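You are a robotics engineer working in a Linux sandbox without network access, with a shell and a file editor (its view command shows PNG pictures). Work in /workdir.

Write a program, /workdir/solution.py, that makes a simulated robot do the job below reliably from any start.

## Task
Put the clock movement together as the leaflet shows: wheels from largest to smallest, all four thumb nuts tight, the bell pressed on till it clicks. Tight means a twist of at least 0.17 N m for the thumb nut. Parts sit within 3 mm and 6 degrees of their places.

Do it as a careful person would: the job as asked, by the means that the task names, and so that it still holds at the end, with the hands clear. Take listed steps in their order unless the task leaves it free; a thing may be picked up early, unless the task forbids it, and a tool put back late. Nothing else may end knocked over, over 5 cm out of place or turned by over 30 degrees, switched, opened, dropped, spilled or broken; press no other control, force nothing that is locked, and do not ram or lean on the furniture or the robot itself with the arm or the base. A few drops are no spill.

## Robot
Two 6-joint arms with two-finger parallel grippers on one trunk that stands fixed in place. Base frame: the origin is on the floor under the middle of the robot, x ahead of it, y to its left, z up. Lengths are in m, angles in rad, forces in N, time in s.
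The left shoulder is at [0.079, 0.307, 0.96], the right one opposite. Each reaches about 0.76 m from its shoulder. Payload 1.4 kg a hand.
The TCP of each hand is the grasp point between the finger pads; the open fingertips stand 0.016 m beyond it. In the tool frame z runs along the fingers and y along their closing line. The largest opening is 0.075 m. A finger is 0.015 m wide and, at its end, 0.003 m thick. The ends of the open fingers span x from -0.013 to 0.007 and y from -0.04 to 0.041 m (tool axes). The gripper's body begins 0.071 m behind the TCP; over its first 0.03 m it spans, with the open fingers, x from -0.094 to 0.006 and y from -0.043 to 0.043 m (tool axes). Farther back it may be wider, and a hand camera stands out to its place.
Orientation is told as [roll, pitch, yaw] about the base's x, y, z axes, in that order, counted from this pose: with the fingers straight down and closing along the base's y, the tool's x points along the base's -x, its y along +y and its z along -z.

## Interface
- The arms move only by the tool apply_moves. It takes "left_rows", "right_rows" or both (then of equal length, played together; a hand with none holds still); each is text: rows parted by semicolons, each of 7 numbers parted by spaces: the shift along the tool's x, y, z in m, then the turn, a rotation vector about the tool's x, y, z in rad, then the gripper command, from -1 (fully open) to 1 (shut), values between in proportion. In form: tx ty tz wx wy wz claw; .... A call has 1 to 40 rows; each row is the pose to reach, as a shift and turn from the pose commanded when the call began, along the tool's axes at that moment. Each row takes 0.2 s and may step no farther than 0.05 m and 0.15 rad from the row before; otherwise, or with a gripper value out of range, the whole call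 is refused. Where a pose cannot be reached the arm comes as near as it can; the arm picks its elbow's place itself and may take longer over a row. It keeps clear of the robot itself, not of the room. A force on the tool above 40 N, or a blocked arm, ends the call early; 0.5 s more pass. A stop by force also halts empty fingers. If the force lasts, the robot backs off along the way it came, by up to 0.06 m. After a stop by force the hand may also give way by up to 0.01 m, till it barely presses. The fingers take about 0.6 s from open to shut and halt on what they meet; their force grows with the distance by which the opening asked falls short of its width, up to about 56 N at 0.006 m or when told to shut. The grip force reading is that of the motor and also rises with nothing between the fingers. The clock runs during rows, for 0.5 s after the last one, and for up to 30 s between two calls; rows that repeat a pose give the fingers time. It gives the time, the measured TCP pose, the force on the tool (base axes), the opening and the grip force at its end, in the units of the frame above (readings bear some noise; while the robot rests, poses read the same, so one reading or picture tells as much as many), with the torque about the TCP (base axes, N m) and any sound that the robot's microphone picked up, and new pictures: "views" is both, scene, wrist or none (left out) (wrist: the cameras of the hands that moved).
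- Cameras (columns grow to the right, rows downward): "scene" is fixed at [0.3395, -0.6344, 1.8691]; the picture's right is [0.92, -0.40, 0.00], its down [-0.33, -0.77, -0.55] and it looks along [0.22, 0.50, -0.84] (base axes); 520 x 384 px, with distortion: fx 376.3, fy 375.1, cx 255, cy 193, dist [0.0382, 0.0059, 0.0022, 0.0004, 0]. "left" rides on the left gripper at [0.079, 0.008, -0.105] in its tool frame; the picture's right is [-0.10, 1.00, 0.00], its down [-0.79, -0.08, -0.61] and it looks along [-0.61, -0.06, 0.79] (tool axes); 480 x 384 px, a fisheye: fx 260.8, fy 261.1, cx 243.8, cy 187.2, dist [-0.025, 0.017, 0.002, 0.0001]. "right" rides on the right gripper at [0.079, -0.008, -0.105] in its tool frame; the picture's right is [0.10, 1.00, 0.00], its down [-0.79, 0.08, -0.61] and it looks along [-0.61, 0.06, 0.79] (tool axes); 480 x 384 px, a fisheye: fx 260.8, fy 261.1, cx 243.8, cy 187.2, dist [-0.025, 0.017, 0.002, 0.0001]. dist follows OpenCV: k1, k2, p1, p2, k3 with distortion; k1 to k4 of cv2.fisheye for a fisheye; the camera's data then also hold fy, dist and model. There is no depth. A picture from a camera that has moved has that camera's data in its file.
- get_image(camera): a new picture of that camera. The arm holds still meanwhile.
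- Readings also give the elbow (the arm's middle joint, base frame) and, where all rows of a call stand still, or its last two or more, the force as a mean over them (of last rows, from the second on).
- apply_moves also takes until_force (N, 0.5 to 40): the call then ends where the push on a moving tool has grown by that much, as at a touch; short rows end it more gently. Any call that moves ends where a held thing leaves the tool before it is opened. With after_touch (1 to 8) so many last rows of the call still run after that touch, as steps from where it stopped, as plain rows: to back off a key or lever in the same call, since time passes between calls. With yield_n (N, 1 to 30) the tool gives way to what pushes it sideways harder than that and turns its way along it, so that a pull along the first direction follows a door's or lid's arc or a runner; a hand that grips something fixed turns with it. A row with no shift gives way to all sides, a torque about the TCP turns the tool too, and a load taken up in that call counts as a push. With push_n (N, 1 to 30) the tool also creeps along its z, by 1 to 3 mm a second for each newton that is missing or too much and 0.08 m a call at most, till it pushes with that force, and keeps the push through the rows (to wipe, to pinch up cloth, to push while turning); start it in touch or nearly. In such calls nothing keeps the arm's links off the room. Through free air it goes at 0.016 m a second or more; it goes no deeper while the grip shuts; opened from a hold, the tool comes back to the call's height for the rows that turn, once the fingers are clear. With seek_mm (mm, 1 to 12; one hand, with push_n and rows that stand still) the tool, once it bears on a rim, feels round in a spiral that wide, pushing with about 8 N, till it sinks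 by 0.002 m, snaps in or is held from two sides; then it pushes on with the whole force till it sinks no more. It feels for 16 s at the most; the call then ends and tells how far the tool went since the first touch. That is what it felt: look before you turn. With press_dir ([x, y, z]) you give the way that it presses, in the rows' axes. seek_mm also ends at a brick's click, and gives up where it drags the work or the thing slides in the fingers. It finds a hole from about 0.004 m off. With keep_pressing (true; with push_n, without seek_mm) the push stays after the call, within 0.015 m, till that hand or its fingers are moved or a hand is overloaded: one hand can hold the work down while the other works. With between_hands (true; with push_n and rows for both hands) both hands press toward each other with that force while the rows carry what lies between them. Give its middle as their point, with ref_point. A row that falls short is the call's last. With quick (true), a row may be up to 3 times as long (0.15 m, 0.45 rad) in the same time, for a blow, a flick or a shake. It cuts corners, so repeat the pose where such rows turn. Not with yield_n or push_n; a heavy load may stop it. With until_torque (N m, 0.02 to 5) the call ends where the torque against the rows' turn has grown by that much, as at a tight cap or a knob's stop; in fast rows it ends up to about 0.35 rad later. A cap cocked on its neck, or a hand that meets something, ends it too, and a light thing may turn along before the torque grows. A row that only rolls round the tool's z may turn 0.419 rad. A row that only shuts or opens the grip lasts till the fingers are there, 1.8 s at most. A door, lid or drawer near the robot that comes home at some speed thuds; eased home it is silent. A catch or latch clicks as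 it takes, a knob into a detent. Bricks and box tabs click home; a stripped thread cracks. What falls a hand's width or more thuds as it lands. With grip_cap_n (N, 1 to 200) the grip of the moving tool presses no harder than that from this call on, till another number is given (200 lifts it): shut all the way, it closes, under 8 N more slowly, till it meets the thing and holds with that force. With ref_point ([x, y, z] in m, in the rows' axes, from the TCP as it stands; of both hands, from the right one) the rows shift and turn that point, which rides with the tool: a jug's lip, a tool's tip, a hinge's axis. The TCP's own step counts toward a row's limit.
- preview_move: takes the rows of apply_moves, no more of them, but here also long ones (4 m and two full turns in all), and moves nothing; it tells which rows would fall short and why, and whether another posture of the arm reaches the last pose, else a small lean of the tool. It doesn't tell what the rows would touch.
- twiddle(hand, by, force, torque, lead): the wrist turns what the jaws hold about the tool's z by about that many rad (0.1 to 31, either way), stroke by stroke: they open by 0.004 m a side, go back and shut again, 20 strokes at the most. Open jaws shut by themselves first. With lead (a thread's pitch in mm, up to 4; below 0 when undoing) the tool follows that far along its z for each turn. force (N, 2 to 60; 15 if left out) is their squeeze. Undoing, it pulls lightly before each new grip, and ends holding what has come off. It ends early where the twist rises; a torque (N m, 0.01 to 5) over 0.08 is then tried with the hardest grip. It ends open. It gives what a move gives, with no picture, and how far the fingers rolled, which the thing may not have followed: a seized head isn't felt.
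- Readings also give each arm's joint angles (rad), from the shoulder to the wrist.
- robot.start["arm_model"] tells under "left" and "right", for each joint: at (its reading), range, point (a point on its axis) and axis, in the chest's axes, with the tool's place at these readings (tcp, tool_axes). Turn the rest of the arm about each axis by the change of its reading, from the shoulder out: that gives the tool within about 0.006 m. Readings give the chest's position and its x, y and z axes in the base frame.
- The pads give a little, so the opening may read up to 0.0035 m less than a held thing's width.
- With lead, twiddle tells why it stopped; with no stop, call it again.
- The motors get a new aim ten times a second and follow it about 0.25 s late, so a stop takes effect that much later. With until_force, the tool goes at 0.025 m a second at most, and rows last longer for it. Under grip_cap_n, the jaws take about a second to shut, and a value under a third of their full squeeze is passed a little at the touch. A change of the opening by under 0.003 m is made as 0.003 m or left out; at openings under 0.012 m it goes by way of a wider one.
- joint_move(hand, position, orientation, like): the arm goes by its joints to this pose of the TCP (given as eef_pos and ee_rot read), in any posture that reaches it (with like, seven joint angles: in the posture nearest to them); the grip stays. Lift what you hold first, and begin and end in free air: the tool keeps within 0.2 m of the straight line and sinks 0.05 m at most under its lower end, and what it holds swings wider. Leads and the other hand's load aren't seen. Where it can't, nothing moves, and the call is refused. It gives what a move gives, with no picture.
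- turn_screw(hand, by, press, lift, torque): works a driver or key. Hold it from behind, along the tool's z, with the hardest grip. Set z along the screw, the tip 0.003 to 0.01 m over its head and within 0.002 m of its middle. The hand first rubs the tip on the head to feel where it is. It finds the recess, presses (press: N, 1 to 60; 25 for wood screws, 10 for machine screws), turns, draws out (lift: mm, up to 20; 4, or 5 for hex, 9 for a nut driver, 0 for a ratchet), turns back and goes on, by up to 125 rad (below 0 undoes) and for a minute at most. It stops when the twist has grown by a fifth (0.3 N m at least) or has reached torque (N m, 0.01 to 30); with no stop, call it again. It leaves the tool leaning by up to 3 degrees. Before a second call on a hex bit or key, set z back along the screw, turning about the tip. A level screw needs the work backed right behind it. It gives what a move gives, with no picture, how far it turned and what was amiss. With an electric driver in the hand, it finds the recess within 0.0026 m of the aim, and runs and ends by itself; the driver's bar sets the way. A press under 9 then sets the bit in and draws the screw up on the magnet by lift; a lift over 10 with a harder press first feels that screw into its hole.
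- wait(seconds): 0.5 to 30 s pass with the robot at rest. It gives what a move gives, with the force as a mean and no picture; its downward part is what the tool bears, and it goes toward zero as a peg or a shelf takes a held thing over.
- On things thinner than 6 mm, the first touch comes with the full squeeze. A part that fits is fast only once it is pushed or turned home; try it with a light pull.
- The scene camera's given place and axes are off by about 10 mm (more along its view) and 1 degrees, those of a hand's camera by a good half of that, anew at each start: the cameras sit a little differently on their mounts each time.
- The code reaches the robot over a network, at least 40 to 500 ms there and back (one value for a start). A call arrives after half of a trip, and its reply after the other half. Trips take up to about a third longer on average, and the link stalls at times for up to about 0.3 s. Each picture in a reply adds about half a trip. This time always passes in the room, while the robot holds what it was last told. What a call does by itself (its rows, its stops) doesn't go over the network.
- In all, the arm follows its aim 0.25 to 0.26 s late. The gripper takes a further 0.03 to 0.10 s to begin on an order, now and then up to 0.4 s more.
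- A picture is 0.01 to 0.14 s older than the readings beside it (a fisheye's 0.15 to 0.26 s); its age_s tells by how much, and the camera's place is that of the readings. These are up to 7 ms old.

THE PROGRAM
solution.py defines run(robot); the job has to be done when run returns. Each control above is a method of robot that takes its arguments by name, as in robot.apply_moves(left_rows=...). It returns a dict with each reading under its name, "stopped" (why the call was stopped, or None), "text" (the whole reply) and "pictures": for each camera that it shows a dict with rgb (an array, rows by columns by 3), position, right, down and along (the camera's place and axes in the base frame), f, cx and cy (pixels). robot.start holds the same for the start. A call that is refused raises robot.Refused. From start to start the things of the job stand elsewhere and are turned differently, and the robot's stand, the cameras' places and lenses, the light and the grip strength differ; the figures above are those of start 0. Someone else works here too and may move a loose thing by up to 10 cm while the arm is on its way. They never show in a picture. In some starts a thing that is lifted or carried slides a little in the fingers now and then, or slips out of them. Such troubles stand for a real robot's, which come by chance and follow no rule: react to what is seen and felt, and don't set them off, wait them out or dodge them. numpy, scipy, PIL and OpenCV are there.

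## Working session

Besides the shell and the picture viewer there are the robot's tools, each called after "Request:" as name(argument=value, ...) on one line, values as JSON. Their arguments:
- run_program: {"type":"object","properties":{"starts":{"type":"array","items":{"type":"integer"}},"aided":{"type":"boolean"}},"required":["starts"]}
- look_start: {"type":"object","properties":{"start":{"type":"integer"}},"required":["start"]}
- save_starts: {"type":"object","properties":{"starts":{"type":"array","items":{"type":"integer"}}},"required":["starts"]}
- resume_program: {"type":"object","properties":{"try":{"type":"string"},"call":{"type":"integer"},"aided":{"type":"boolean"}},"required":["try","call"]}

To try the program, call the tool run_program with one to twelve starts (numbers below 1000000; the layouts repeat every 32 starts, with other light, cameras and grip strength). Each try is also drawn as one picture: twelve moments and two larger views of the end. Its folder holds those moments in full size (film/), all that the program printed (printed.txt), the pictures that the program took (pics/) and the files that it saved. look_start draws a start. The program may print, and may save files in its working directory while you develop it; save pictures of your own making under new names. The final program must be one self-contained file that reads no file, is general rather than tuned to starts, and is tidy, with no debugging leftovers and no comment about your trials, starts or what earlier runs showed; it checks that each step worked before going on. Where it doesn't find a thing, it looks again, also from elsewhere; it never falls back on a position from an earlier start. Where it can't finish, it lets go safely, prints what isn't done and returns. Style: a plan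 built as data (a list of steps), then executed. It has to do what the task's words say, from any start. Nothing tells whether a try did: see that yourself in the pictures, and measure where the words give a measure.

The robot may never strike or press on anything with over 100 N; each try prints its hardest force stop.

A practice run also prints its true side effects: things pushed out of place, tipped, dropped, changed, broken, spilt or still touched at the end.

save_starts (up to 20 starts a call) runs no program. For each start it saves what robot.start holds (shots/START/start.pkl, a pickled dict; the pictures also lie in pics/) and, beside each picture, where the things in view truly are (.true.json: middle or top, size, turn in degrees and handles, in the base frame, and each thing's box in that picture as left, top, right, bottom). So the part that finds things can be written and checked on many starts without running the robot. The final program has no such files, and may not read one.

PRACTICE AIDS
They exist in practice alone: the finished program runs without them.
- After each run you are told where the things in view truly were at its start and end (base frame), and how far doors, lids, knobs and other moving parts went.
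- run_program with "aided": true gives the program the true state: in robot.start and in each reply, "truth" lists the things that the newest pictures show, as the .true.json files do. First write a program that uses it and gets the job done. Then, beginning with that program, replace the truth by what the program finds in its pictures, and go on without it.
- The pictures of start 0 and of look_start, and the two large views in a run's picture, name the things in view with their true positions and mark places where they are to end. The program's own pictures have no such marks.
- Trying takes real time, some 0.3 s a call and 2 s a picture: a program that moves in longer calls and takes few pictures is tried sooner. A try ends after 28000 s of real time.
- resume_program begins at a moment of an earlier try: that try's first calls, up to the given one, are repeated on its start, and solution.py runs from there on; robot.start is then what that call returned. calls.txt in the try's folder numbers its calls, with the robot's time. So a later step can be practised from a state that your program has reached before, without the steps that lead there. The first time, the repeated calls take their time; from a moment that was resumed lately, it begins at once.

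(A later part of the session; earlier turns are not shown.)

```bash
cd /workdir; cat src/45_sight.py src/50_arm.py
```

```text
class Look:
    """One picture of one hand, used to update what is known."""

    def __init__(self, limb, things):
        self.limb, self.belief, self.things, self.joints = limb, limb.belief, things, limb.joints
        self.picture = limb.picture(limb.reply['pictures'][limb.side])
        self.fits, self.later = {}, None
        self.belief.loosen(limb.offsets, np.full(6, 0.03 * DEG))
        self.belief.reset(limb.play, np.eye(4), limb.PLAY)

    def __enter__(self):
        """Takes the limb back to where it was for this picture; the joints' play is found anew with each."""
        self.later, self.limb.joints = self.limb.joints, self.joints
        self.belief.reset(self.limb.play, np.eye(4), self.limb.PLAY)
        return self

    def __exit__(self, *_):
        self.limb.joints = self.later
        self.belief.reset(self.limb.play, np.eye(4), self.limb.PLAY)

    def screens(self, thing):
        """The other things that may stand between the camera and this one."""
        camera, far = self.limb.camera, self.distance(thing)
        return [(other.shape, inverse(camera) @ other.pose) for other in self.things
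                if other is not thing and other.known and self.distance(other) < far + 0.1
                and np.linalg.norm(other.place - thing.place) < 0.25]

    def distance(self, thing):
        return np.linalg.norm(thing.place - self.limb.camera[:3, 3])

    def shown(self, thing):
        """The share of the thing's edges that the picture should show."""
        if not thing.known or self.distance(thing) > thing.shape.range:
            return 0
        at = inverse(self.limb.camera) @ thing.pose
        return self.picture.trace(thing.shape, at, self.screens(thing))[-1].sum() / thing.shape.weight.sum() * (at[2, 3] > 0.02)

    def try_fit(self, thing, doubt=None):
        expected, covariance = self.belief.expect(*self.limb.question(thing))
        if doubt is not None:
            covariance = covariance + (np.diag(doubt ** 2) if doubt.ndim == 1 else doubt)
        fit = self.picture.fit(thing.shape, expected, covariance, self.screens(thing))
        vague = math.sqrt(covariance[0, 0] + covariance[1, 1]) > 4 * MM
        fit.good = fit.score > thing.shape.needs + 0.07 * vague and fit.shown > thing.shape.share * (1 + vague)
        return fit

    def see(self, thing, doubt=None):
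        """Finds the thing where it is expected or, failing that, within the doubt; tells whether it did."""
        self.fits.pop(thing, None)
        if self.shown(thing) < thing.shape.share:
            return False
        fit = self.try_fit(thing)
        if doubt is not None and fit.score < thing.shape.needs + 0.15:
            other = self.try_fit(thing, np.hypot(doubt, spread(2, 3, 1.5, 1) * (not thing.shape.small)))
            if other.good and other.score > fit.score + 0.06:
                fit = other
                self.belief.loosen(thing.local, doubt)
                if not thing.shape.small:
                    self.belief.loosen(self.limb.offsets, np.full(6, 0.5 * DEG))
        self.fits[thing] = fit
        if fit.good:
            self.belief.absorb(*self.limb.question(thing), fit)
        return fit.good

    def see_held(self, thing, anew):
        """Finds how the thing sits in the fingers: anew, or where it has plainly slid along their pads or swung between them."""
        closing = thing.local.value[1, :3]
        slide = np.diag(thing.doubt(0.3, 2, 0.3, 2) ** 2)
        for way in np.r_[np.cross(closing, UP) * 0.7 * MM, 0, 0, 0], np.r_[np.cross(UP * thing.pinch, closing), closing] * 3 * DEG:
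            slide = slide + np.outer(way, way)
        self.fits[thing], other = self.try_fit(thing), self.try_fit(thing, slide)
        if other.score > 0.35 and (anew or other.score > self.fits[thing].score + 0.1):
            self.fits[thing] = other
            self.belief.loosen(thing.local, slide / 4 if anew else slide)
            self.belief.absorb(*self.limb.question(thing), other)

    def unexplained(self, bars):
        """A copy in which the known small things and these bars of the large ones are hidden."""
        look = copy(self)
        look.picture = copy(self.picture)
        look.picture.blind = self.picture.blind.copy()
        with look:
            for thing in self.things:
                if thing.known and look.distance(thing) < 0.45:
                    for points in bars.get(thing.shape, [thing.shape.points * [1.2, 1.2, 1]] * thing.shape.small):
                        look.picture.cover(carried(inverse(self.limb.camera) @ thing.pose, points))
        return look

    def saw(self, thing):
        return thing in self.fits and self.fits[thing].good


# ---------------------------------------------------------------- moving an arm

PINCH = np.array([-1.5, 0, 11.5]) * MM


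def pinching(place, heading, tilt):
    """The tool pose that has the spot between the fingertips at this place."""
    return hand_pose(place, heading, tilt) @ pose(-PINCH)


def between(a, b, part):
    turn = Rotation.from_matrix(b[:3, :3] @ a[:3, :3].T).as_rotvec()
    return pose(a[:3, 3] + (b[:3, 3] - a[:3, 3]) * part, spin(turn * part) @ a[:3, :3])


def straight(a, b, stride=0.02):
    step = step_between(a, b)
    count = max(1, math.ceil(np.linalg.norm(step[:3]) / stride), math.ceil(np.linalg.norm(step[3:]) / 0.13))
    return [between(a, b, (k + 1) / count) for k in range(count)]


class Arm(Limb):
    """Moves are lists of joint angles as the robot reads them; tool poses are true ones."""
    TREMOR = np.array([11, 25, -25, 20, 20, 20]) / 1000
    WRIST_TREMOR = np.array([0, 0, 0, 17, 19, 17]) / 1000
    STIFFNESS = np.array([75, 78, 70, 10.5, 9, 4.5])

    def __init__(self, robot, belief, side):
        super().__init__(belief, side, robot.start)
        self.robot, self.claw, self.held, self.parked, self.synced = robot, -1.0, None, False, False
        self.aim, self.sag, self.sag_gain = self.joints, np.zeros(6), 1.0
        self.studied, self.sounds = False, []

    @property
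    def force(self):
        return np.array(self.reply[self.side + '_contact_force'])

    @property
    def twist(self):
        """How hard the held thing resists a clockwise turn about the upright through the pinch."""
        lever = -self.pose[:3, :3] @ PINCH
        return self.reply[self.side + '_ft_torque'][2] + np.cross(lever, self.force)[2]

    @property
    def heading(self):
        return math.atan2(-self.pose[0, 1], self.pose[1, 1])

    @property
    def pinch(self):
        return carried(self.pose, PINCH)

    @property
    def aimed(self):
        """Where the present aim would take the tool in free air."""
        return self.pose_at(self.aim - self.sag)

    def distance_to(self, place):
        return np.linalg.norm((place - SHOULDER[self.side])[:2])

    def heading_to(self, place):
        return math.atan2(place[1] - SHOULDER[self.side][1], place[0] - SHOULDER[self.side][0])

    def pose_at(self, joints):
        return tool_pose(self.side, joints + self.offsets.value) @ self.play.value

    def joints_at(self, tool):
        return joints_for(self.side, tool @ inverse(self.play.value))[0] - self.offsets.value

    def aim_at(self, tool):
        return self.joints_at(tool) + self.sag

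    def room(self, tool):
        """By how much the pose is within reach, in rad of the joint that is nearest to its end."""
        joints, spare = joints_for(self.side, tool)
        read = joints - self.offsets.value
        return min((read - JOINT_LOW).min(), (JOINT_HIGH - read).min(), read[2] - 0.58, spare * 30)

    def set_opening(self, opening):
        self.claw = float(np.clip(1 - opening / 0.0375, -1, 1))

    def send(self, aims, look=False, **options):
        """Plays the aims in as many calls as it takes; tells whether they ran to their end."""
        aims = [aim.clip(JOINT_LOW, JOINT_HIGH) for aim in aims]
        while aims:
            part, aims, start = aims[:40], aims[40:], tool_pose(self.side, self.aim)
            steps = [step_between(start, tool_pose(self.side, aim)) for aim in part]
            rows = ';'.join(' '.join(f'{value:.6f}' for value in (*step, self.claw)) for step in steps)
            views = 'wrist' if look and not aims else 'none'
            self.read(self.robot.apply_moves(**{self.side + '_rows': rows}, views=views, **options))
            self.aim, self.parked = part[-1], False
            self.sounds.append(str(self.reply.get('heard') or ''))
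            if self.reply['stopped']:
                self.aim, self.sag_gain, self.synced = self.joints + self.sag, 1.0, False
                return False
        return True

    def move(self, aims, look=False, **options):
        if not self.send(aims, look, **options):
            raise Trouble(f'the {self.side} arm was stopped ({self.reply["stopped"]})')

    def pause(self, rows, look=False):
        self.move([self.aim] * rows, look)

    def sync(self):
        """In free air: after a stop the robot's own aim is unknown, and a move by the joints sets it anew."""
        tool = tool_pose(self.side, self.joints + self.sag)
        self.aim, self.sag_gain = self.joints + self.sag, 1.0
        self.read(self.robot.joint_move(hand=self.side, position=list(tool[:3, 3]), like=self.reply[self.side + '_joint angles'],
                                        orientation=list(Rotation.from_matrix(tool[:3, :3] @ DOWN).as_euler('xyz'))))
        self.synced = True

    def sweep(self, start, end, stride=0.035):
        count = 1
        while True:
            aims = [start + (end - start) * k / count for k in range(count + 1)]
            tools = [tool_pose(self.side, aim) for aim in aims]
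            steps = np.array([step_between(a, b) for a, b in zip(tools, tools[1:])])
            excess = max(np.linalg.norm(steps[:, :3], axis=1).max() / stride, np.linalg.norm(steps[:, 3:], axis=1).max() / 0.12)
            if excess <= 1:
                return aims[1:]
            count = max(count + 1, int(count * excess))

    def through(self, tools, stride=0.035):
        """Aims that lead from the present one through these poses."""
        aims = [self.aim]
        for tool in tools:
            aims += self.sweep(aims[-1], self.aim_at(tool), stride)
        return aims[1:]

    def line(self, tool, stride=0.02):
        return self.through(straight(self.aimed, tool, stride))

    def raised(self, tool, height):
        """The pose lifted to a height; drawn toward the shoulder as far as the reach asks, and swung out as the wrist asks."""
        tool = shifted(tool, UP * max(0, height - tool[2, 3]))
        inward = unit((SHOULDER[self.side] - tool[:3, 3]) * [1, 1, 0])
        for _ in range(80):
            _, _, elbow, pitch, _, _ = self.joints_at(tool)
            if pitch > JOINT_HIGH[3] - 0.08:
                tool = pose(tool[:3, 3], spin(np.cross(UP, inward) * 0.02) @ tool[:3, :3])
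            elif elbow < 0.66:
                tool = shifted(tool, inward * 0.003)
            else:
                break
        return tool

    def lift(self, by, look=False):
        self.sag_gain = 1.0
        self.move(self.line(self.raised(self.pose, self.pose[2, 3] + by), 0.008), look)

    @staticmethod
    def tremor(aim, size, count=8):
        """A fading tremor frees the joints from their friction, so that they come to rest on their aim."""
        return [aim + size * (1 - k / count) * (-1) ** k for k in range(count + 1)]

    def settle(self, aims, look=True):
        self.move(aims + self.tremor(aims[-1], self.TREMOR), look)
        if abs(self.aim - self.joints).max() > 0.13:
            self.synced = False
            raise Trouble(f'the {self.side} arm does not follow its aim')
        self.sag = self.sag + self.sag_gain * (self.aim - self.joints - self.sag)
        self.sag_gain = max(0.35, self.sag_gain / 2)

    def trim(self, change):
        """Turns joints by a little; a tremor frees those of the wrist, and friction holds the others that are not to turn."""
        aim = np.r_[self.aim[:3], (self.joints + self.sag)[3:]] + change
        self.move(self.tremor(aim, self.WRIST_TREMOR, 6))

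    def nod(self, angle, look=False):
        """Lowers the tool by the shoulder alone: on that arc the other joints' friction cannot lead it astray."""
        aims = self.sweep(self.aim, self.aim + [0, angle, 0, 0, 0, 0], 0.003)
        self.move(aims + aims[-1:] * 2, look)

    @property
    def levers(self):
        """How each joint moves the fingertips."""
        return np.array([(carried(self.pose_at(self.joints + step), PINCH) - self.pinch) / 1e-4 for step in np.eye(6) * 1e-4])

    def creep(self, place):
        """Takes the fingertips the last millimetres: by the wrist, and by the shoulder step by step against its friction."""
        for _ in range(6):
            if np.linalg.norm(place - self.pinch) < 0.9 * MM:
                break
            shoulder, pitch, sway = np.linalg.solve(self.levers[[1, 3, 4]].T, place - self.pinch).clip(-0.03, 0.03)
            self.trim(np.array([0, shoulder, 0, pitch, sway, 0]))
        self.pause(1, True)

    def bias(self, force):
        """How far the soft joints' aims have to lie off for the fingertips to push with this force."""
        return self.levers @ force / self.STIFFNESS

    def relax(self):
        self.move(self.sweep(self.aim, self.joints + self.sag, 0.01))

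    def shut(self, look=False):
        self.claw = 1.0
        self.pause(5, look)

    def open(self, opening):
        self.set_opening(opening)
        self.pause(3)
```

```bash
cd /workdir; cat src/55_find.py src/60_bench.py
```

```text
# ---------------------------------------------------------------- finding the things

class Finder:
    """The things on the bench, and how they are found in pictures."""

    def __init__(self):
        self.belief, self.things = Filter(), []
        self.chest, self.tray, self.rest = self.add('chest', CHEST), self.add('board', TRAY), self.add('plate rest', REST)
        self.plate, self.front = self.add('back plate', BACK_PLATE), self.add('front plate', FRONT_PLATE, 14, 13)
        names = 'spring barrel', 'large wheel', 'middle wheel', 'small wheel'
        self.wheels = [self.add(*wheel, 2 * HUB_RADIUS) for wheel in zip(names, WHEELS, (25.5, 28, 31, 35))]
        self.pillars = [self.add('pillar', PILLAR, 31, 16) for _ in STUDS]
        self.nuts = [self.add('thumb nut', NUT, 10.5, 2 * NUT_RADIUS) for _ in STUDS]
        self.bell = self.add('bell', BELL, 25, 14)
        for thing, at in zip(self.wheels + self.pillars, WHEEL_PEGS + PILLAR_PEGS):
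            thing.pins[self.tray] = pose(np.array([*at, BAIZE]) * MM)
            thing.put(self.tray, thing.pins[self.tray], spread(1.2, 0.5, 0.3, 0.01))

    def add(self, *details):
        self.things.append(Thing(self.belief, *details))
        return self.things[-1]

    def evidence(self, thing, looks, most=3, trial=False):
        """Fits the thing in the pictures that show it best, and sums up by how much they speak for it.
        A trial leaves what is known as it is."""
        ranks, total = [], 0
        for look in looks:
            with look:
                shown = look.shown(thing)
                ranks.append(shown / look.distance(thing) * (shown > 2 * thing.shape.share))
        for rank, look in sorted(zip(ranks, looks), key=lambda pair: -pair[0])[:most]:
            with look:
                if rank > 0 and trial:
                    total += look.try_fit(thing).score
                elif rank > 0 and (look.see(thing) or thing in look.fits):
                    fit = look.fits[thing]
                    total += min(fit.score - thing.shape.needs, fit.good)
            if total < -0.15:
                break
        return total

    def settle_on(self, thing, guesses, sigma, looks, least=0.12, shapes=None):
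        """Of the guessed poses keeps the one that the pictures bear out best, if any. What the thing bears has a say."""
        nothing, results = (least, self.belief.state(), thing.shape, thing.bearer), []
        for guess, thing.shape in zip(guesses, shapes or [thing.shape] * len(guesses)):
            thing.put(None, guess, sigma)
            total = self.evidence(thing, looks)
            if total > least:
                total += sum(max(0, self.evidence(other, looks, 1)) for other in self.things if other.bearer is thing)
            results.append((total, self.belief.state(), thing.shape, None))
            self.belief.restore(nothing[1])
        best, state, thing.shape, thing.bearer = max([nothing, *results], key=lambda result: result[0])
        self.belief.restore(state)
        thing.found = best > least
        return thing.found

    def could_stand(self, thing, at):
        """Whether the pose is before the chest and outside the other things."""
        if self.chest.known and not 0.01 < -carried(inverse(self.chest.pose), at[:3, 3])[0] < 0.4:
            return False
        body = np.array([at[:3, 3] + UP * z for z in (0.012, 0.02)])
        aside = (thing, self.chest, self.rest, self.front if thing is self.rest else None)
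        return all(other.shape.distance(carried(inverse(other.pose), body)).min() > 0.008 for other in self.things
                   if other.known and other not in aside)

    def spots(self, thing, looks):
        """Poses on the bench at which something like the thing shows, the likeliest first."""
        found = []
        for look in looks:
            with look:
                camera = look.limb.camera
                middle = (camera[:3, 3] + unit(camera[:3, 2] * [1, 1, 0]) * 0.12) * [1, 1, 0] + UP * BENCH
                found += look.picture.scan(camera, thing.shape, middle, 0.24, 14 if thing.shape.round else 2)
        spots = []
        for _, at in sorted(found, key=lambda pair: -pair[0]):
            if self.could_stand(thing, at) and all(np.linalg.norm(at[:3, 3] - other[:3, 3]) > 0.02 for other in spots):
                spots.append(at)
        return spots

    def find_chest(self, looks):
        guesses = [upright(x, y, BENCH) for x in np.arange(0.55, 0.87, 0.05) for y in (-0.15, -0.09, -0.03)]
        return self.settle_on(self.chest, guesses, spread(15, 1, 0.1, 1), looks)

    def find(self, thing, looks, anywhere=True):
        """Looks for a thing that stands on one of its pins, or anywhere on the bench."""
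        thing.found, thing.shape = False, thing.standing if thing.fallen else thing.shape
        guesses = self.spots(thing, looks)[:8 if thing.shape.round else 4] if anywhere else []
        guesses += [bearer.pose @ local for bearer, local in thing.pins.items() if bearer.known]
        sigma = spread(4, 0.5, 0.3, 0.01) if thing.shape.round else spread(10, 0.5, 0.2, 4)
        if thing in (self.plate, self.tray):
            guesses += [guess @ upright(0, 0, 0, math.pi) for guess in guesses] + [thing.pose] * int(thing.place[2] > 0)
        if thing is self.front:
            guesses, sigma = [shifted(guess, UP * REST_HEIGHT * MM / 2) for guess in guesses], spread(10, 5, 3, 4)
        return self.settle_on(thing, guesses, sigma, looks, 0.3 if thing is self.rest else 0.12)

    def ground(self, points):
        """These spots, raised onto the board or the plate that lies there."""
        level = np.full(points.shape[:-1], BENCH)
        for thing in self.tray, self.plate, self.front:
            if thing.known and thing.bearer is None:
                local = carried(inverse(thing.pose), points)
                for solid in (solid for solid in thing.shape.solids if solid.depth):
                    level = np.maximum(level, (thing.place[2] + solid.high * MM) * (solid.beside(local) < 0))
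        return np.concatenate([points[..., :2], level[..., None]], -1)

    def oddities(self, thing, looks, tone):
        """Spots at which something small shows, by its edges or by its tone; those near where the thing was come first."""
        xs, ys = np.arange(-0.35, -0.012, 0.002), np.arange(-0.52, 0.46, 0.002)
        grid = self.ground(np.dstack([*np.meshgrid(xs, ys, indexing='ij'), np.zeros((len(xs), len(ys)))]) + self.chest.place)
        total, views = 0, 0.5
        for look in looks:
            with look:
                signs, shown = look.picture.signs(look.limb.camera, grid + UP * 0.01, tone)
                total, views = total + np.sqrt(signs.clip(0)), views + shown
        worths, spots = total / views / (1 + np.linalg.norm(grid - thing.place, axis=2) / 0.3), []
        for worth, count in zip(worths.astype(np.float32), (4, 8)):
            for _ in range(count):
                row, column = np.unravel_index(worth.argmax(), worth.shape)
                if all(np.linalg.norm(grid[row, column] - spot) > 0.005 for spot in spots):
                    spots.append(grid[row, column])
                cv2.circle(worth, (int(column), int(row)), 10, 0, -1)
        return spots

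    def find_fallen(self, thing, looks):
        """Looks for a round part in each of the ways in which it can have come to rest, its middle or an end on an oddity."""
        thing.found, was, turned, sigma, ranked = False, thing.pose, TURNED[thing.standing], spread(5, 2, 3, 9), []
        self.rest.found |= self.find(self.rest, looks)
        looks = [look.unexplained({} if thing.standing is PILLAR else BARS) for look in looks]
        shapes = [Fallen(turned, tilt * DEG) for tilt in (0, *turned.rests)]
        for spot in self.oddities(thing, looks, turned.tone):
            for thing.shape in shapes:
                lies, xs, fits = math.sin(thing.shape.tilt) > 0.1, thing.shape.points[:, 0], []
                for x in np.linspace(xs.min() + 0.004, xs.max() - 0.004, 3) if lies and np.ptp(xs) > 0.02 else [xs.mean()]:
                    for yaw in np.arange(0, 360, 30 if lies else 360) * DEG:
                        thing.put(None, upright(*spot, yaw) @ pose((-x, 0, 0)), sigma)
                        fits.append((self.evidence(thing, looks, 1, True), thing.shape, thing.pose))
                ranked += sorted(fits, key=lambda fit: -fit[0])[:3]
        _, shapes, guesses = zip(*sorted(ranked, key=lambda fit: -fit[0])[:16])
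        thing.shape = thing.standing
        thing.put(None, was, sigma)
        if self.settle_on(thing, guesses, sigma, looks, 0.35 if len(looks) < 20 else 0.2, shapes) and thing.shape.tilt == 0:
            thing.shape = thing.standing
            thing.put(None, upright(*thing.place), thing.doubt(2, 0.7, 0.5, 1))
        return thing.found

    @staticmethod
    def compare(things, looks):
        for look in looks:
            with look:
                for thing in things:
                    look.see(thing)

    def take_stock(self, looks):
        """Gives up the places of the loose things that these pictures speak against, and looks for all that is missing."""
        large, small = [self.tray, self.front, self.plate, self.rest], [self.bell] + self.nuts + self.wheels + self.pillars
        for group in (large, small):
            loose = [thing for thing in group if thing.bearer in (None, self.tray)]
            for thing in loose:
                if thing.known and thing is not self.rest and self.evidence(thing, looks) < 0:
                    thing.found = False
            for thing in loose:
                if not thing.found:
                    self.find(thing, looks)
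            if group is large:
                self.compare([self.chest] + loose, looks)
        if not self.rest.found and self.front.known and self.front.bearer is None and self.front.place[2] > BENCH + 0.005:
            self.rest.put(None, upright(*self.front.place[:2], BENCH, math.pi / 2), spread(8, 0.1, 0.1, 8))


# ---------------------------------------------------------------- getting about over the bench, and looking

TRAVEL = 0.93
WIDE_OPEN = 0.075
SIDES = 0, 0.4, -0.4
WIDE_BERTH, BERTH = 0.055, 0.02


class Bench(Finder):
    def __init__(self, robot):
        super().__init__()
        self.robot, self.missed, self.shunned, self.berth = robot, [], [], WIDE_BERTH
        self.left, self.right = self.arms = [Arm(robot, self.belief, side) for side in SHOULDER]

    @staticmethod
    def arm_points(arm, tool, opening):
        """Points on the hand and on the motor that stands out from the wrist."""
        joints = joints_for(arm.side, tool)[0]
        motor = carried(tool, -LINKS[5]) + spin(UP * joints[0]) @ spin((0, joints[1:4].sum(), 0)) @ [-0.036, 0, 0]
        return np.vstack([carried(tool, hand_points(round(opening, 3))), motor + [[0.045, 0, 0], [0.032, 0.032, 0], [0.032, -0.032, 0]]])

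    def clearance(self, arm, tool, opening, but=()):
        """How far a hand in this pose keeps from the things, and (with some allowance) from the bench and the chest."""
        points = self.arm_points(arm, tool, opening)
        gaps = [points[:, 2].min() - BENCH + 0.003]
        for thing in self.things:
            if thing.known and thing not in but and not isinstance(thing.bearer, Arm):
                near = points[points[:, 2] < BENCH + 0.13] if thing is not self.chest else points
                if len(near):
                    gaps.append(thing.shape.distance(carried(inverse(thing.pose), near)).min() - 0.006 * (thing is self.chest))
        return min(gaps)

    def off_the_chest(self, arm, tool):
        """The pose, drawn back so far that the arm and its load pass the knobs."""
        points = self.arm_points(arm, tool, WIDE_OPEN)
        if arm.held:
            points = np.vstack([points, carried(tool @ arm.held.local.value, arm.held.shape.points)])
        depth = Drawers().intrusion(carried(inverse(self.chest.pose), points)) + self.berth if self.chest.known else 0
        return shifted(tool, [-max(0, depth), 0, 0])

    def route(self, arm, tool, height=TRAVEL):
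        """Aims that go up to a height, across, and down to the pose; the other arm is sent out of the way first."""
        for other in self.arms:
            if other is not arm and not other.parked:
                self.park(other)
        return self.way(arm, tool, height)

    def way(self, arm, tool, height):
        first, last = (arm.joints_at(arm.raised(end, height)) for end in (arm.aimed, tool))
        across = [arm.raised(arm.pose_at(joints), height) for joints in [first] + arm.sweep(first, last, 0.03)]
        return arm.through([self.off_the_chest(arm, via) for via in across] + [tool], 0.04)

    def park(self, arm):
        side = np.sign(SHOULDER[arm.side][1])
        arm.move(self.way(arm, hand_pose((0.25, 0.45 * side, 0.98), 0.6 * side, 0.1), TRAVEL + 0.02))
        arm.parked = True

    def vantage(self, arm, spot, height, turn):
        """The most upright pose at this height from which the hand's camera has a clear view of the spot."""
        for tilt in np.arange(4, 46, 2) * DEG:
            tool = hand_pose(UP * height, arm.heading_to(spot) + turn, tilt)
            camera = tool @ arm.mount.value
            sight = camera[:3, :3] @ [0, -0.25, 1]
            tool = shifted(tool, spot - camera[:3, 3] - sight * (spot[2] - camera[2, 3]) / sight[2])
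            if arm.room(tool) > 0.08 and np.allclose(self.off_the_chest(arm, tool), tool):
                return tool
        return None

    def glance(self, arm):
        if arm.side not in arm.reply.get('pictures', {}):
            arm.reply['pictures'] = self.robot.get_image(camera=arm.side)['pictures']
        return Look(arm, self.things)

    def view(self, arm, spot, height=TRAVEL, turn=0.0):
        """Goes to look at the spot; gives the picture in a list, which is empty where there is no vantage."""
        tool = self.vantage(arm, spot, height, turn)
        if tool is None:
            return []
        if not arm.held:
            arm.set_opening(WIDE_OPEN)
        aims = self.route(arm, tool, min(height, TRAVEL))
        arm.move(aims + aims[-1:] * 2, True)
        return [self.glance(arm)]

    def calibrate(self):
        """Sets each arm's aim and finds its camera's place on the hand."""
        for arm in self.arms:
            arm.sync()
            if not any(arm.fit_mount(self.robot.get_image(camera=arm.side)['pictures'][arm.side]) for _ in range(3)):
                print(f'The {arm.side} fingers are hard to make out; going by the given place of that camera.')

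    def survey_chest(self):
        looks = []
        for heading in (0.25, 0.0, 0.5):
            for arm in self.arms:
                way = -heading * np.sign(SHOULDER[arm.side][1])
                place = SHOULDER[arm.side] + [0.25 * math.cos(way), 0.25 * math.sin(way), 0.02]
                aims = self.way(arm, hand_pose(place, way, 25 * DEG), TRAVEL)
                arm.move(aims + aims[-1:] * 2, True)
                looks.append(self.glance(arm))
            if self.find_chest(looks):
                return looks
        raise Trouble('the chest of drawers was not found')

    def sweep_views(self, turn):
        """Pictures of the whole bench, each taken by the nearer hand."""
        looks = []
        for k, across in enumerate(np.linspace(0.46, -0.42, 12)):
            depth = (0.1, 0.22)[(k + (turn != 0)) % 2]
            spot = self.chest.place + [-depth, across, 0]
            looks += self.view(self.left if spot[1] > 0 else self.right, spot, TRAVEL, turn)
        return looks

    def survey(self):
        """Adds pictures of the whole bench, from one side after another, till all things are found."""
        self.calibrate()
        looks, wanted = self.survey_chest(), [thing for thing in self.things if thing is not self.rest]
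        for turn in SIDES:
            looks += self.sweep_views(turn)
            self.take_stock(looks)
            if all(thing.known for thing in wanted):
                self.berth = BERTH
                return
        raise Trouble('not found: ' + ', '.join(thing.name for thing in wanted if not thing.known))

    def locate(self, thing, looks):
        """Tells whether these pictures show where the thing is."""
        may_lie = thing.standing in TURNED
        if thing.bearer is self.plate and self.plate.known and not thing.fast and self.evidence(thing, looks) < 0:
            thing.lose()
        if may_lie and (thing.dropped or thing.fallen):
            thing.found = False
            self.compare([other for other in self.things if other is not self.chest and not isinstance(other.bearer, Arm)], looks)
            return self.find(thing, looks, False) or self.find_fallen(thing, looks) or self.find(thing, looks)
        kept = [other for other in (self.plate, self.tray, self.front) if other.known and other not in (thing, thing.bearer)]
        self.take_stock(looks)
        for other in kept:
            other.found = True
        return thing.known or may_lie and thing.bearer is not self.plate and self.find_fallen(thing, looks)

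    def look_for(self, thing):
        """Looks round about the place where the thing was and, if that fails, everywhere."""
        spot, looks = thing.place * [1, 1, 0] + UP * BENCH, []
        for arm in sorted(self.arms, key=lambda arm: arm.distance_to(spot) + 0.2 * bool(arm.held)):
            if not looks:
                for turn in SIDES:
                    looks += self.view(arm, spot + [0, 0.15 * turn, 0], TRAVEL, turn)
        for turn in SIDES:
            if looks and self.locate(thing, looks):
                return
            looks += self.sweep_views(turn)
        if not self.locate(thing, looks):
            raise Trouble(f'the {thing.name} was not found')
```

```bash
cd /workdir; cat src/70_handle.py src/72_right.py
```

```text
# ---------------------------------------------------------------- picking up, and putting over a pin

FEELING_ROUND = np.array([(0, 0), (0, 0), (-1.8, 0), (1.8, 0), (0, 1.5), (0, -1.5), (-3.5, 0), (3.5, 0)]) * MM
FEELING_CLOSELY = np.array([(0, 0), (0, 0), (0, 0), (-1.1, 0), (1.1, 0), (0, 1.1), (0, -1.1), (0, 0), (-2, 0), (2, 0)]) * MM
SOUNDING = np.array([0, 4]) * MM


class Handler(Chooser):
    def look(self, arm, target=None, doubt=None, anew=False):
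        """Updates what is known from a picture of this hand: the large things first, for they tell best how the hand stands."""
        look = self.glance(arm)
        for thing in sorted(self.things, key=lambda thing: (thing.shape.small, thing is not target, -look.shown(thing))):
            if thing is arm.held:
                look.see_held(thing, anew)
            elif thing is target and doubt is not None:
                look.see(thing, doubt)
            elif thing not in (self.chest, self.rest) and not isinstance(thing.bearer, Arm):
                look.see(thing, None if thing.shape.small or thing.bearer else thing.doubt(6, 0.1, 0.1, 3))
        return look

    def watch(self, arm, thing, within):
        """Looks, and makes sure that the thing is still there, within so many mm."""
        for doubt in within, 2 * within:
            look = self.look(arm, thing, thing.doubt(doubt, 0.2, 0.1, doubt / 2))
            if look.saw(thing) or thing not in look.fits or thing.fast and look.saw(self.plate):
                return
            arm.pause(1, True)
        if look.fits[thing].score > thing.shape.needs - 0.12:
            return
        self.missed.append(thing)
        raise Trouble(f'the {thing.name} is not where it was')

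    def study(self, arm):
        """Views of the back plate from three sides tell how this arm's readings are off."""
        for turn in () if arm.studied else (0.6, -0.6, 0):
            if self.view(arm, self.plate.place + UP * 0.04, TRAVEL + 0.02, turn):
                self.look(arm, self.plate)
        arm.studied = True

    def approach(self, arm, thing, tool):
        """Goes to the travelling height over the pose, and looks whether it is safe to go down."""
        aims = self.route(arm, arm.raised(tool, TRAVEL))
        arm.move(aims + aims[-1:] * 2, True)
        self.watch(arm, thing, 6)

    def straddle(self, arm, thing, spot, heading, tilt, heights):
        """Brings the open fingertips down round a spot of the thing."""
        self.approach(arm, thing, pinching(carried(thing.pose, spot) + UP * heights[0], heading, tilt))
        for up in heights:
            arm.settle(arm.line(pinching(carried(thing.pose, spot) + UP * up, heading, tilt)))
            self.watch(arm, thing, 3)
        self.centre(arm, thing, spot, heading, tilt)

    def centre(self, arm, thing, spot, heading, tilt, aims=None):
        """Brings the fingertips closely round the spot, first by these aims if any are given."""
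        miss = np.ones(3)
        for _ in range(5):
            if np.linalg.norm(miss) > 7 * MM:
                arm.settle(aims or arm.line(pinching(carried(thing.pose, spot), heading, tilt)))
            else:
                arm.creep(carried(thing.pose, spot))
            self.watch(arm, thing, 2)
            aims, miss = None, arm.pinch - carried(thing.pose, spot)
            if np.linalg.norm(miss[:2]) < (2.3 if thing.fast else 1.6) * MM and abs(miss[2]) < 2 * MM:
                return
        if np.linalg.norm(miss) > 4 * MM:
            raise Trouble(f'the fingers did not get round the {thing.name}')

    @staticmethod
    def take_over(arm, thing):
        """From now on the hand bears the thing, which the pads have squared up between them."""
        local = inverse(arm.pose) @ thing.pose
        axis = unit(local[:3, 2] * [1, 0, 1])
        across = unit(local[:3, 0] - axis * (local[:3, 0] @ axis))
        foot = carried(local, UP * thing.pinch) * [1, 0, 1] - axis * thing.pinch
        thing.put(arm, pose(foot, np.c_[across, np.cross(axis, across), axis]), thing.doubt(0.5, 0.5, 0.7, 1))
        arm.held, thing.dropped = thing, False

    def pick(self, thing, stance):
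        arm = stance.arm
        self.study(arm)
        arm.set_opening(thing.width + WIDER_TO_TAKE)
        self.straddle(arm, thing, UP * thing.pinch, stance.take, stance.tilt, (0.035, 0.016 - thing.pinch / 4))
        arm.shut(True)
        if abs(arm.opening + 0.0015 - thing.width) > (thing.width / 2 if thing.fallen else 0.003):
            raise Trouble(f'the fingers did not close on the {thing.name} as they should')
        self.take_over(arm, thing)
        self.look(arm, anew=True)
        arm.lift(0.036)
        arm.lift(0.014, True)
        self.check_hold(arm)
        self.look(arm, anew=True)

    @staticmethod
    def check_hold(arm):
        if arm.opening < arm.held.width / 2:
            raise Trouble(f'the {arm.held.name} has slipped out of the fingers')

    @staticmethod
    def holding(arm, goal, heading):
        """The tool pose that has the held thing at the goal: upright, or leaning a little to spare the arm a full stretch."""
        local = arm.held.local.value
        tool = hand_pose((0, 0, 0), heading, math.atan2(-local[0, 2], -local[2, 2]))
        tool = pose(axes=spin(np.cross((tool @ local)[:3, 2], UP))) @ tool
        if not arm.held.shape.round:
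            tool = upright(0, 0, 0, wrapped(yaw_of(goal) - yaw_of(tool @ local), math.pi)) @ tool
        for lean in range(4):
            leaning = pose(axes=spin(-tool[:3, 1] * lean * DEG)) @ tool
            placed = shifted(leaning, goal[:3, 3] - (leaning @ local)[:3, 3])
            if arm.joints_at(placed)[2] > 0.6:
                break
        return placed

    @staticmethod
    def nodded(arm, joints, level):
        """The joint angles after a nod that takes the held thing's foot to this level."""
        for _ in range(3):
            foot = (arm.pose_at(joints) @ arm.held.local.value)[:3, 3]
            joints = joints + np.eye(6)[1] * (foot[2] - level) / (arm.distance_to(foot) - LINKS[0, 0])
        return joints

    def miss(self, arm, joints, goal):
        """By how much a nod from these joint angles would miss the goal: along x and y, and by the turn at the corners."""
        at = arm.pose_at(self.nodded(arm, joints, goal[2, 3])) @ arm.held.local.value
        turn = 0 if arm.held.shape.round else wrapped(yaw_of(at) - yaw_of(goal), math.pi)
        return np.r_[at[:2, 3] - goal[:2, 3], turn * np.hypot(*STUDS[0]) * MM]

    def hover(self, arm, goal, heading, height):
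        return arm.pose_at(self.nodded(arm, arm.joints_at(self.holding(arm, goal, heading)), goal[2, 3] + height))

    def take_aim(self, arm, goal, heading):
        """Holds the thing over a goal (a function, as each picture tells more of it) so that a nod will take it there."""
        for _ in range(4):
            arm.settle(arm.line(self.hover(arm, goal(), heading, 0.01)))
            self.watch(arm, self.plate, 3)
            if np.linalg.norm(self.miss(arm, arm.joints, goal())) < 3 * MM and arm.held.place[2] > goal()[2, 3] + 4 * MM:
                break
        for _ in range(3):
            if np.linalg.norm(self.miss(arm, arm.joints, goal())) < 0.7 * MM:
                break
            for _ in range(4):
                miss = self.miss(arm, arm.joints, goal())
                if np.linalg.norm(miss) < 0.5 * MM:
                    break
                slopes = np.array([self.miss(arm, arm.joints + step, goal()) - miss for step in np.eye(6)[3:] * 1e-3]).T / 1e-3
                damping = np.diag([1e-5, 1e-5, 1e-2 if arm.held.shape.round else 1e-5])
                arm.trim(np.r_[0, 0, 0, -np.linalg.solve(slopes.T @ slopes + damping, slopes.T @ miss).clip(-0.06, 0.06)])
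            self.watch(arm, self.plate, 2)

    def sink(self, arm, level, depth):
        """Nods down to a level and on, till the held thing is so deep below it or bears on something; tells whether it bears."""
        free, still = arm.force[2], 0
        arm.nod(self.nodded(arm, arm.joints, level - MM)[1] - arm.joints[1] + 0.008)
        for _ in range(10):
            height = arm.held.place[2]
            if height < level - depth or still >= 3 or arm.force[2] - free > 6:
                break
            arm.nod(0.006)
            still = still + 1 if arm.held.place[2] > height - 0.7 * MM else 0
        return arm.held.place[2] >= level - depth

    def off_seat(self, fitting):
        """Where the thing's foot is, counted from its seat."""
        return carried(inverse(self.plate.pose @ fitting.seat), fitting.thing.place)

    def bear_at(self, arm, fitting, height):
        """The held thing bears at this height over its seat. That tells what pictures tell least: how far from the camera it is."""
        thing = fitting.thing
        sight = unit(thing.place - arm.camera[:3, 3])
        way = 17 * sight * sight[2] + UP
        wrong = np.clip(height - self.off_seat(fitting)[2], -3.5 * MM, 3.5 * MM)
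        thing.local.value = shifted(thing.local.value, arm.pose[:3, :3].T @ way * wrong / way[2])

    def put_over(self, arm, fitting, heading):
        """Gets the held thing's hole over the top of its pin; where it bears on the pin, tries a little to the side.
        A nut is first made to bear beside its hole."""
        def goal():
            return shifted(self.plate.pose @ fitting.seat, spin(UP * heading) @ [*aside, fitting.top] - drift)

        shape, depth = fitting.thing.shape, min(fitting.top - 0.5 * MM, 8 * MM)
        aside, drift = np.zeros(2), np.zeros(3)
        self.approach(arm, self.plate, self.hover(arm, goal(), heading, 0.018))
        self.check_hold(arm)
        fitting.thing.pins[self.plate] = fitting.seat
        arm.settle(arm.line(self.hover(arm, goal(), heading, 0.018)))
        self.watch(arm, self.plate, 3)
        for aside in [SOUNDING] * (shape is NUT) + list(FEELING_ROUND if shape.round else FEELING_CLOSELY):
            self.take_aim(arm, goal, heading)
            above = arm.aim - np.eye(6)[1] * 0.015
            bears = self.sink(arm, goal()[2, 3], depth + 2 * MM * (aside is SOUNDING))
            self.look(arm, self.plate)
            self.check_hold(arm)
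            off = self.off_seat(fitting)
            if off[2] < fitting.top - 0.62 * depth and np.linalg.norm(off[:2]) < 5 * MM and aside is not SOUNDING:
                return
            if bears and shape.round:
                self.bear_at(arm, fitting, fitting.top)
            elif bears:
                drift = (0.5 * (drift + arm.held.place - goal()[:3, 3]) * [1, 1, 0]).clip(-2.5 * MM, 2.5 * MM)
            arm.move(arm.sweep(arm.aim, above))
        raise Trouble(f'the {fitting.thing.name} did not go over its pin')

    def lower(self, arm, fitting, heading):
        """Slides the held thing down its pin."""
        for beyond in 0.004, 0.008, 0.012, 0.016:
            aims = arm.line(self.holding(arm, shifted(self.plate.pose @ fitting.seat, -UP * beyond), heading), 0.004)
            arm.move(aims + (arm.tremor(aims[-1], arm.WRIST_TREMOR, 6) if beyond > 0.01 else aims[-1:]))
            if self.off_seat(fitting)[2] < 1.5 * MM:
                break
        self.look(arm, self.plate)
        self.check_hold(arm)
        if self.off_seat(fitting)[2] > max(6 * MM, fitting.top / 2):
            raise Trouble(f'the {fitting.thing.name} is stuck on its pin')
        if fitting.thing.shape is NUT:
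            self.bear_at(arm, fitting, 0)
            if np.linalg.norm(self.off_seat(fitting)[:2]) > 5 * MM:
                raise Trouble('the thumb nut is beside its stud')

    def hand_over(self, arm, seat):
        """From now on the back plate bears the held thing."""
        thing, arm.held = arm.held, None
        turn = 0 if thing.shape.round else round((yaw_of(thing.pose) - yaw_of(self.plate.pose)) / math.pi) * math.pi
        thing.put(self.plate, seat @ upright(0, 0, 0, turn), thing.doubt(0.4, 0.7, 0.5, 0.5))
        self.belief.loosen(self.plate.local, spread(0.5, 0, 0, 0.3))

    @staticmethod
    def withdraw(arm, opening):
        arm.relax()
        arm.open(opening)
        arm.sag = np.zeros(6)
        arm.lift(0.055, True)

    def set_down(self, arm, goal, heading):
        thing = arm.held
        arm.move(self.route(arm, arm.raised(self.hover(arm, goal, heading, 0.02), TRAVEL)))
        for height in 0.025, 0.01:
            arm.settle(arm.line(self.hover(arm, goal, heading, height)))
            self.look(arm)
        self.sink(arm, BENCH, 0.015)
        self.check_hold(arm)
        if thing.place[2] > BENCH + 0.015:
            raise Trouble(f'the {thing.name} did not come down on the bench')
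        arm.held = None
        thing.put(None, upright(*thing.place[:2], BENCH, yaw_of(thing.pose)), thing.doubt(2, 0.3, 0.1, 2))
        self.withdraw(arm, thing.width + WIDER_TO_LEAVE)
        self.look(arm, thing, thing.doubt(4, 0.1, 0.1, 3))

    def put_away(self, arm):
        """Stands the held thing on the nearest free spot of the bench."""
        thing, local = arm.held, arm.held.local.value
        for goal, _ in sorted(self.free_poses(thing), key=lambda option: np.linalg.norm(option[0][:2, 3] - thing.place[:2]) - 2 * min(option[1], 0.04))[:200]:
            cost, heading = self.giving(arm, thing, goal, 0, math.atan2(-local[0, 2], -local[2, 2]), self.headings_for(arm, goal))
            if cost < math.inf:
                return self.set_down(arm, goal, heading)
        raise Trouble(f'there is no free spot for the {thing.name}')

    def empty_hands(self):
        for arm in self.arms:
            if arm.held:
                self.put_away(arm)

    def headings_for(self, arm, goal):
        """The headings at which the hand may hold its load at the goal; None for all."""
        if arm.held.shape.round:
            return None
        bearing = arm.heading_to(goal[:3, 3])
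        return [bearing + wrapped(arm.heading + yaw_of(goal) - yaw_of(arm.held.pose) - bearing, math.pi)]

    def fetch(self, fitting):
        """Gets the thing into a hand that can take it to its seat; gives that arm and its heading there."""
        thing, goal = fitting.thing, self.plate.pose @ fitting.seat
        if isinstance(thing.bearer, Arm):
            arm, local = thing.bearer, thing.local.value
            cost, heading = self.giving(arm, thing, goal, fitting.top, math.atan2(-local[0, 2], -local[2, 2]), self.headings_for(arm, goal))
            if cost < math.inf:
                return arm, heading
            self.put_away(arm)

        def direct():
            return cheapest(self.stance(arm, thing, thing.pose, goal, fitting.top, fitting.care) for arm in self.arms)

        stance = direct()
        if stance.cost > 2 * RELAY_COST:
            cost, there, stop = self.relay(thing, goal, fitting.top, fitting.care)
            if cost < stance.cost:
                self.pick(thing, there)
                self.set_down(there.arm, stop, there.give)
                stance = direct()
        if stance.arm is None:
            self.missed.append(thing)
            raise Trouble(f'no hand can take the {thing.name} to its place')
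        self.pick(thing, stance)
        return stance.arm, stance.give




# ---------------------------------------------------------------- standing up a part that has fallen

LEANS = np.arange(-40, 46, 5) * DEG
ACROSS = np.array([90, -90, 65, -65, 0]) * DEG
SKEWS = np.array([0, 15, -15, 35, -35, 60, -60, 90]) * DEG


class Righter(Handler):
    def ways_to_take(self, arm, thing):
        """Grips of a fallen part, each as cost, heading and lean. The best ones lie square across its axis."""
        bearing = arm.heading_to(thing.place)
        if thing.shape.tilt > 3:
            headings = [(0, bearing + turn) for turn in ACROSS]
        else:
            headings = [(abs(skew) / DEG, bearing + wrapped(yaw_of(thing.pose) + skew + half - bearing))
                        for skew in SKEWS for half in (0, math.pi)]
        for skew, heading in headings:
            for lean in LEANS:
                cost = self.awkwardness(arm, thing, thing.place, heading, lean, WIDER_TO_TAKE, 0.036)
                if cost < math.inf:
                    yield 4 * cost + 2 * skew + 0.5 * tilt_cost(abs(lean)), heading, lean

    def ways_to_give(self, arm, thing, free):
        """For each lean the best open spot, and a heading at which the part lies handy for a further turn."""
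        stops = sorted(free, key=lambda option: max(0.4, arm.distance_to(option[0][:3, 3])) - 2 * min(option[1], 0.07))[:40:4]
        for lean in LEANS:
            cost, k, heading = min(((self.awkwardness(arm, thing, stop[:3, 3], heading, lean, WIDER_TO_LEAVE, 0.036)
                                     + 8 * (turn == 0) + 0.3 * k, k, heading)
                                    for k, (stop, _) in enumerate(stops) for turn in ACROSS
                                    for heading in [arm.heading_to(stop[:3, 3]) + turn]), default=(math.inf, 0, 0))
            if cost < math.inf:
                yield cost + 0.5 * tilt_cost(abs(lean)), heading, lean, stops[k][0][:3, 3]

    def roll_over(self, thing):
        """Takes a fallen part, turns it toward upright by as much as the hand can lean, and sets it down."""
        plans, free = [], self.free_poses(thing, thing.standing)
        for arm in self.arms:
            takes = list(self.ways_to_take(arm, thing))
            for more, give, end, stop in self.ways_to_give(arm, thing, free) if takes else ():
                for cost, take, start in takes:
                    axis = spin((0, start - end, 0)) @ spin(-UP * take) @ (thing.pose @ thing.shape.lie)[:3, 2]
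                    axis = -axis if thing.standing is PILLAR and axis[2] < 0 else axis
                    left = math.atan2(np.hypot(*axis[:2]), axis[2])
                    plans.append((Stance(cost + more + left / DEG, arm, start, take, give), end, axis, left, stop))
        if not plans:
            thing.lose()
            raise Trouble(f'no hand can take the fallen {thing.name}')
        stance, end, axis, left, stop = min(plans, key=lambda plan: plan[0].cost)
        self.pick(thing, stance)
        spot, yaw = carried(thing.local.value, UP * thing.shape.spot), math.atan2(axis[1], axis[0])
        thing.shape = Fallen(TURNED[thing.standing], left)
        axes = hand_pose((0, 0, 0), -yaw, end)[:3, :3].T
        thing.put(stance.arm, pose(spot, axes) @ pose(-UP * thing.shape.spot), thing.doubt(0.5, 0.5, 2, 0.5))
        self.set_down(stance.arm, upright(*stop, stance.give + yaw), stance.give)

    def stand_up(self, thing):
        """Sees to it that the thing's place is known and that it stands upright."""
        for _ in range(6):
            if not thing.known:
                self.look_for(thing)
            if not thing.fallen:
                return
            if isinstance(thing.bearer, Arm):
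                self.put_away(thing.bearer)
            else:
                self.roll_over(thing)
            thing.lose()
        raise Trouble(f'the {thing.name} could not be stood up')
```

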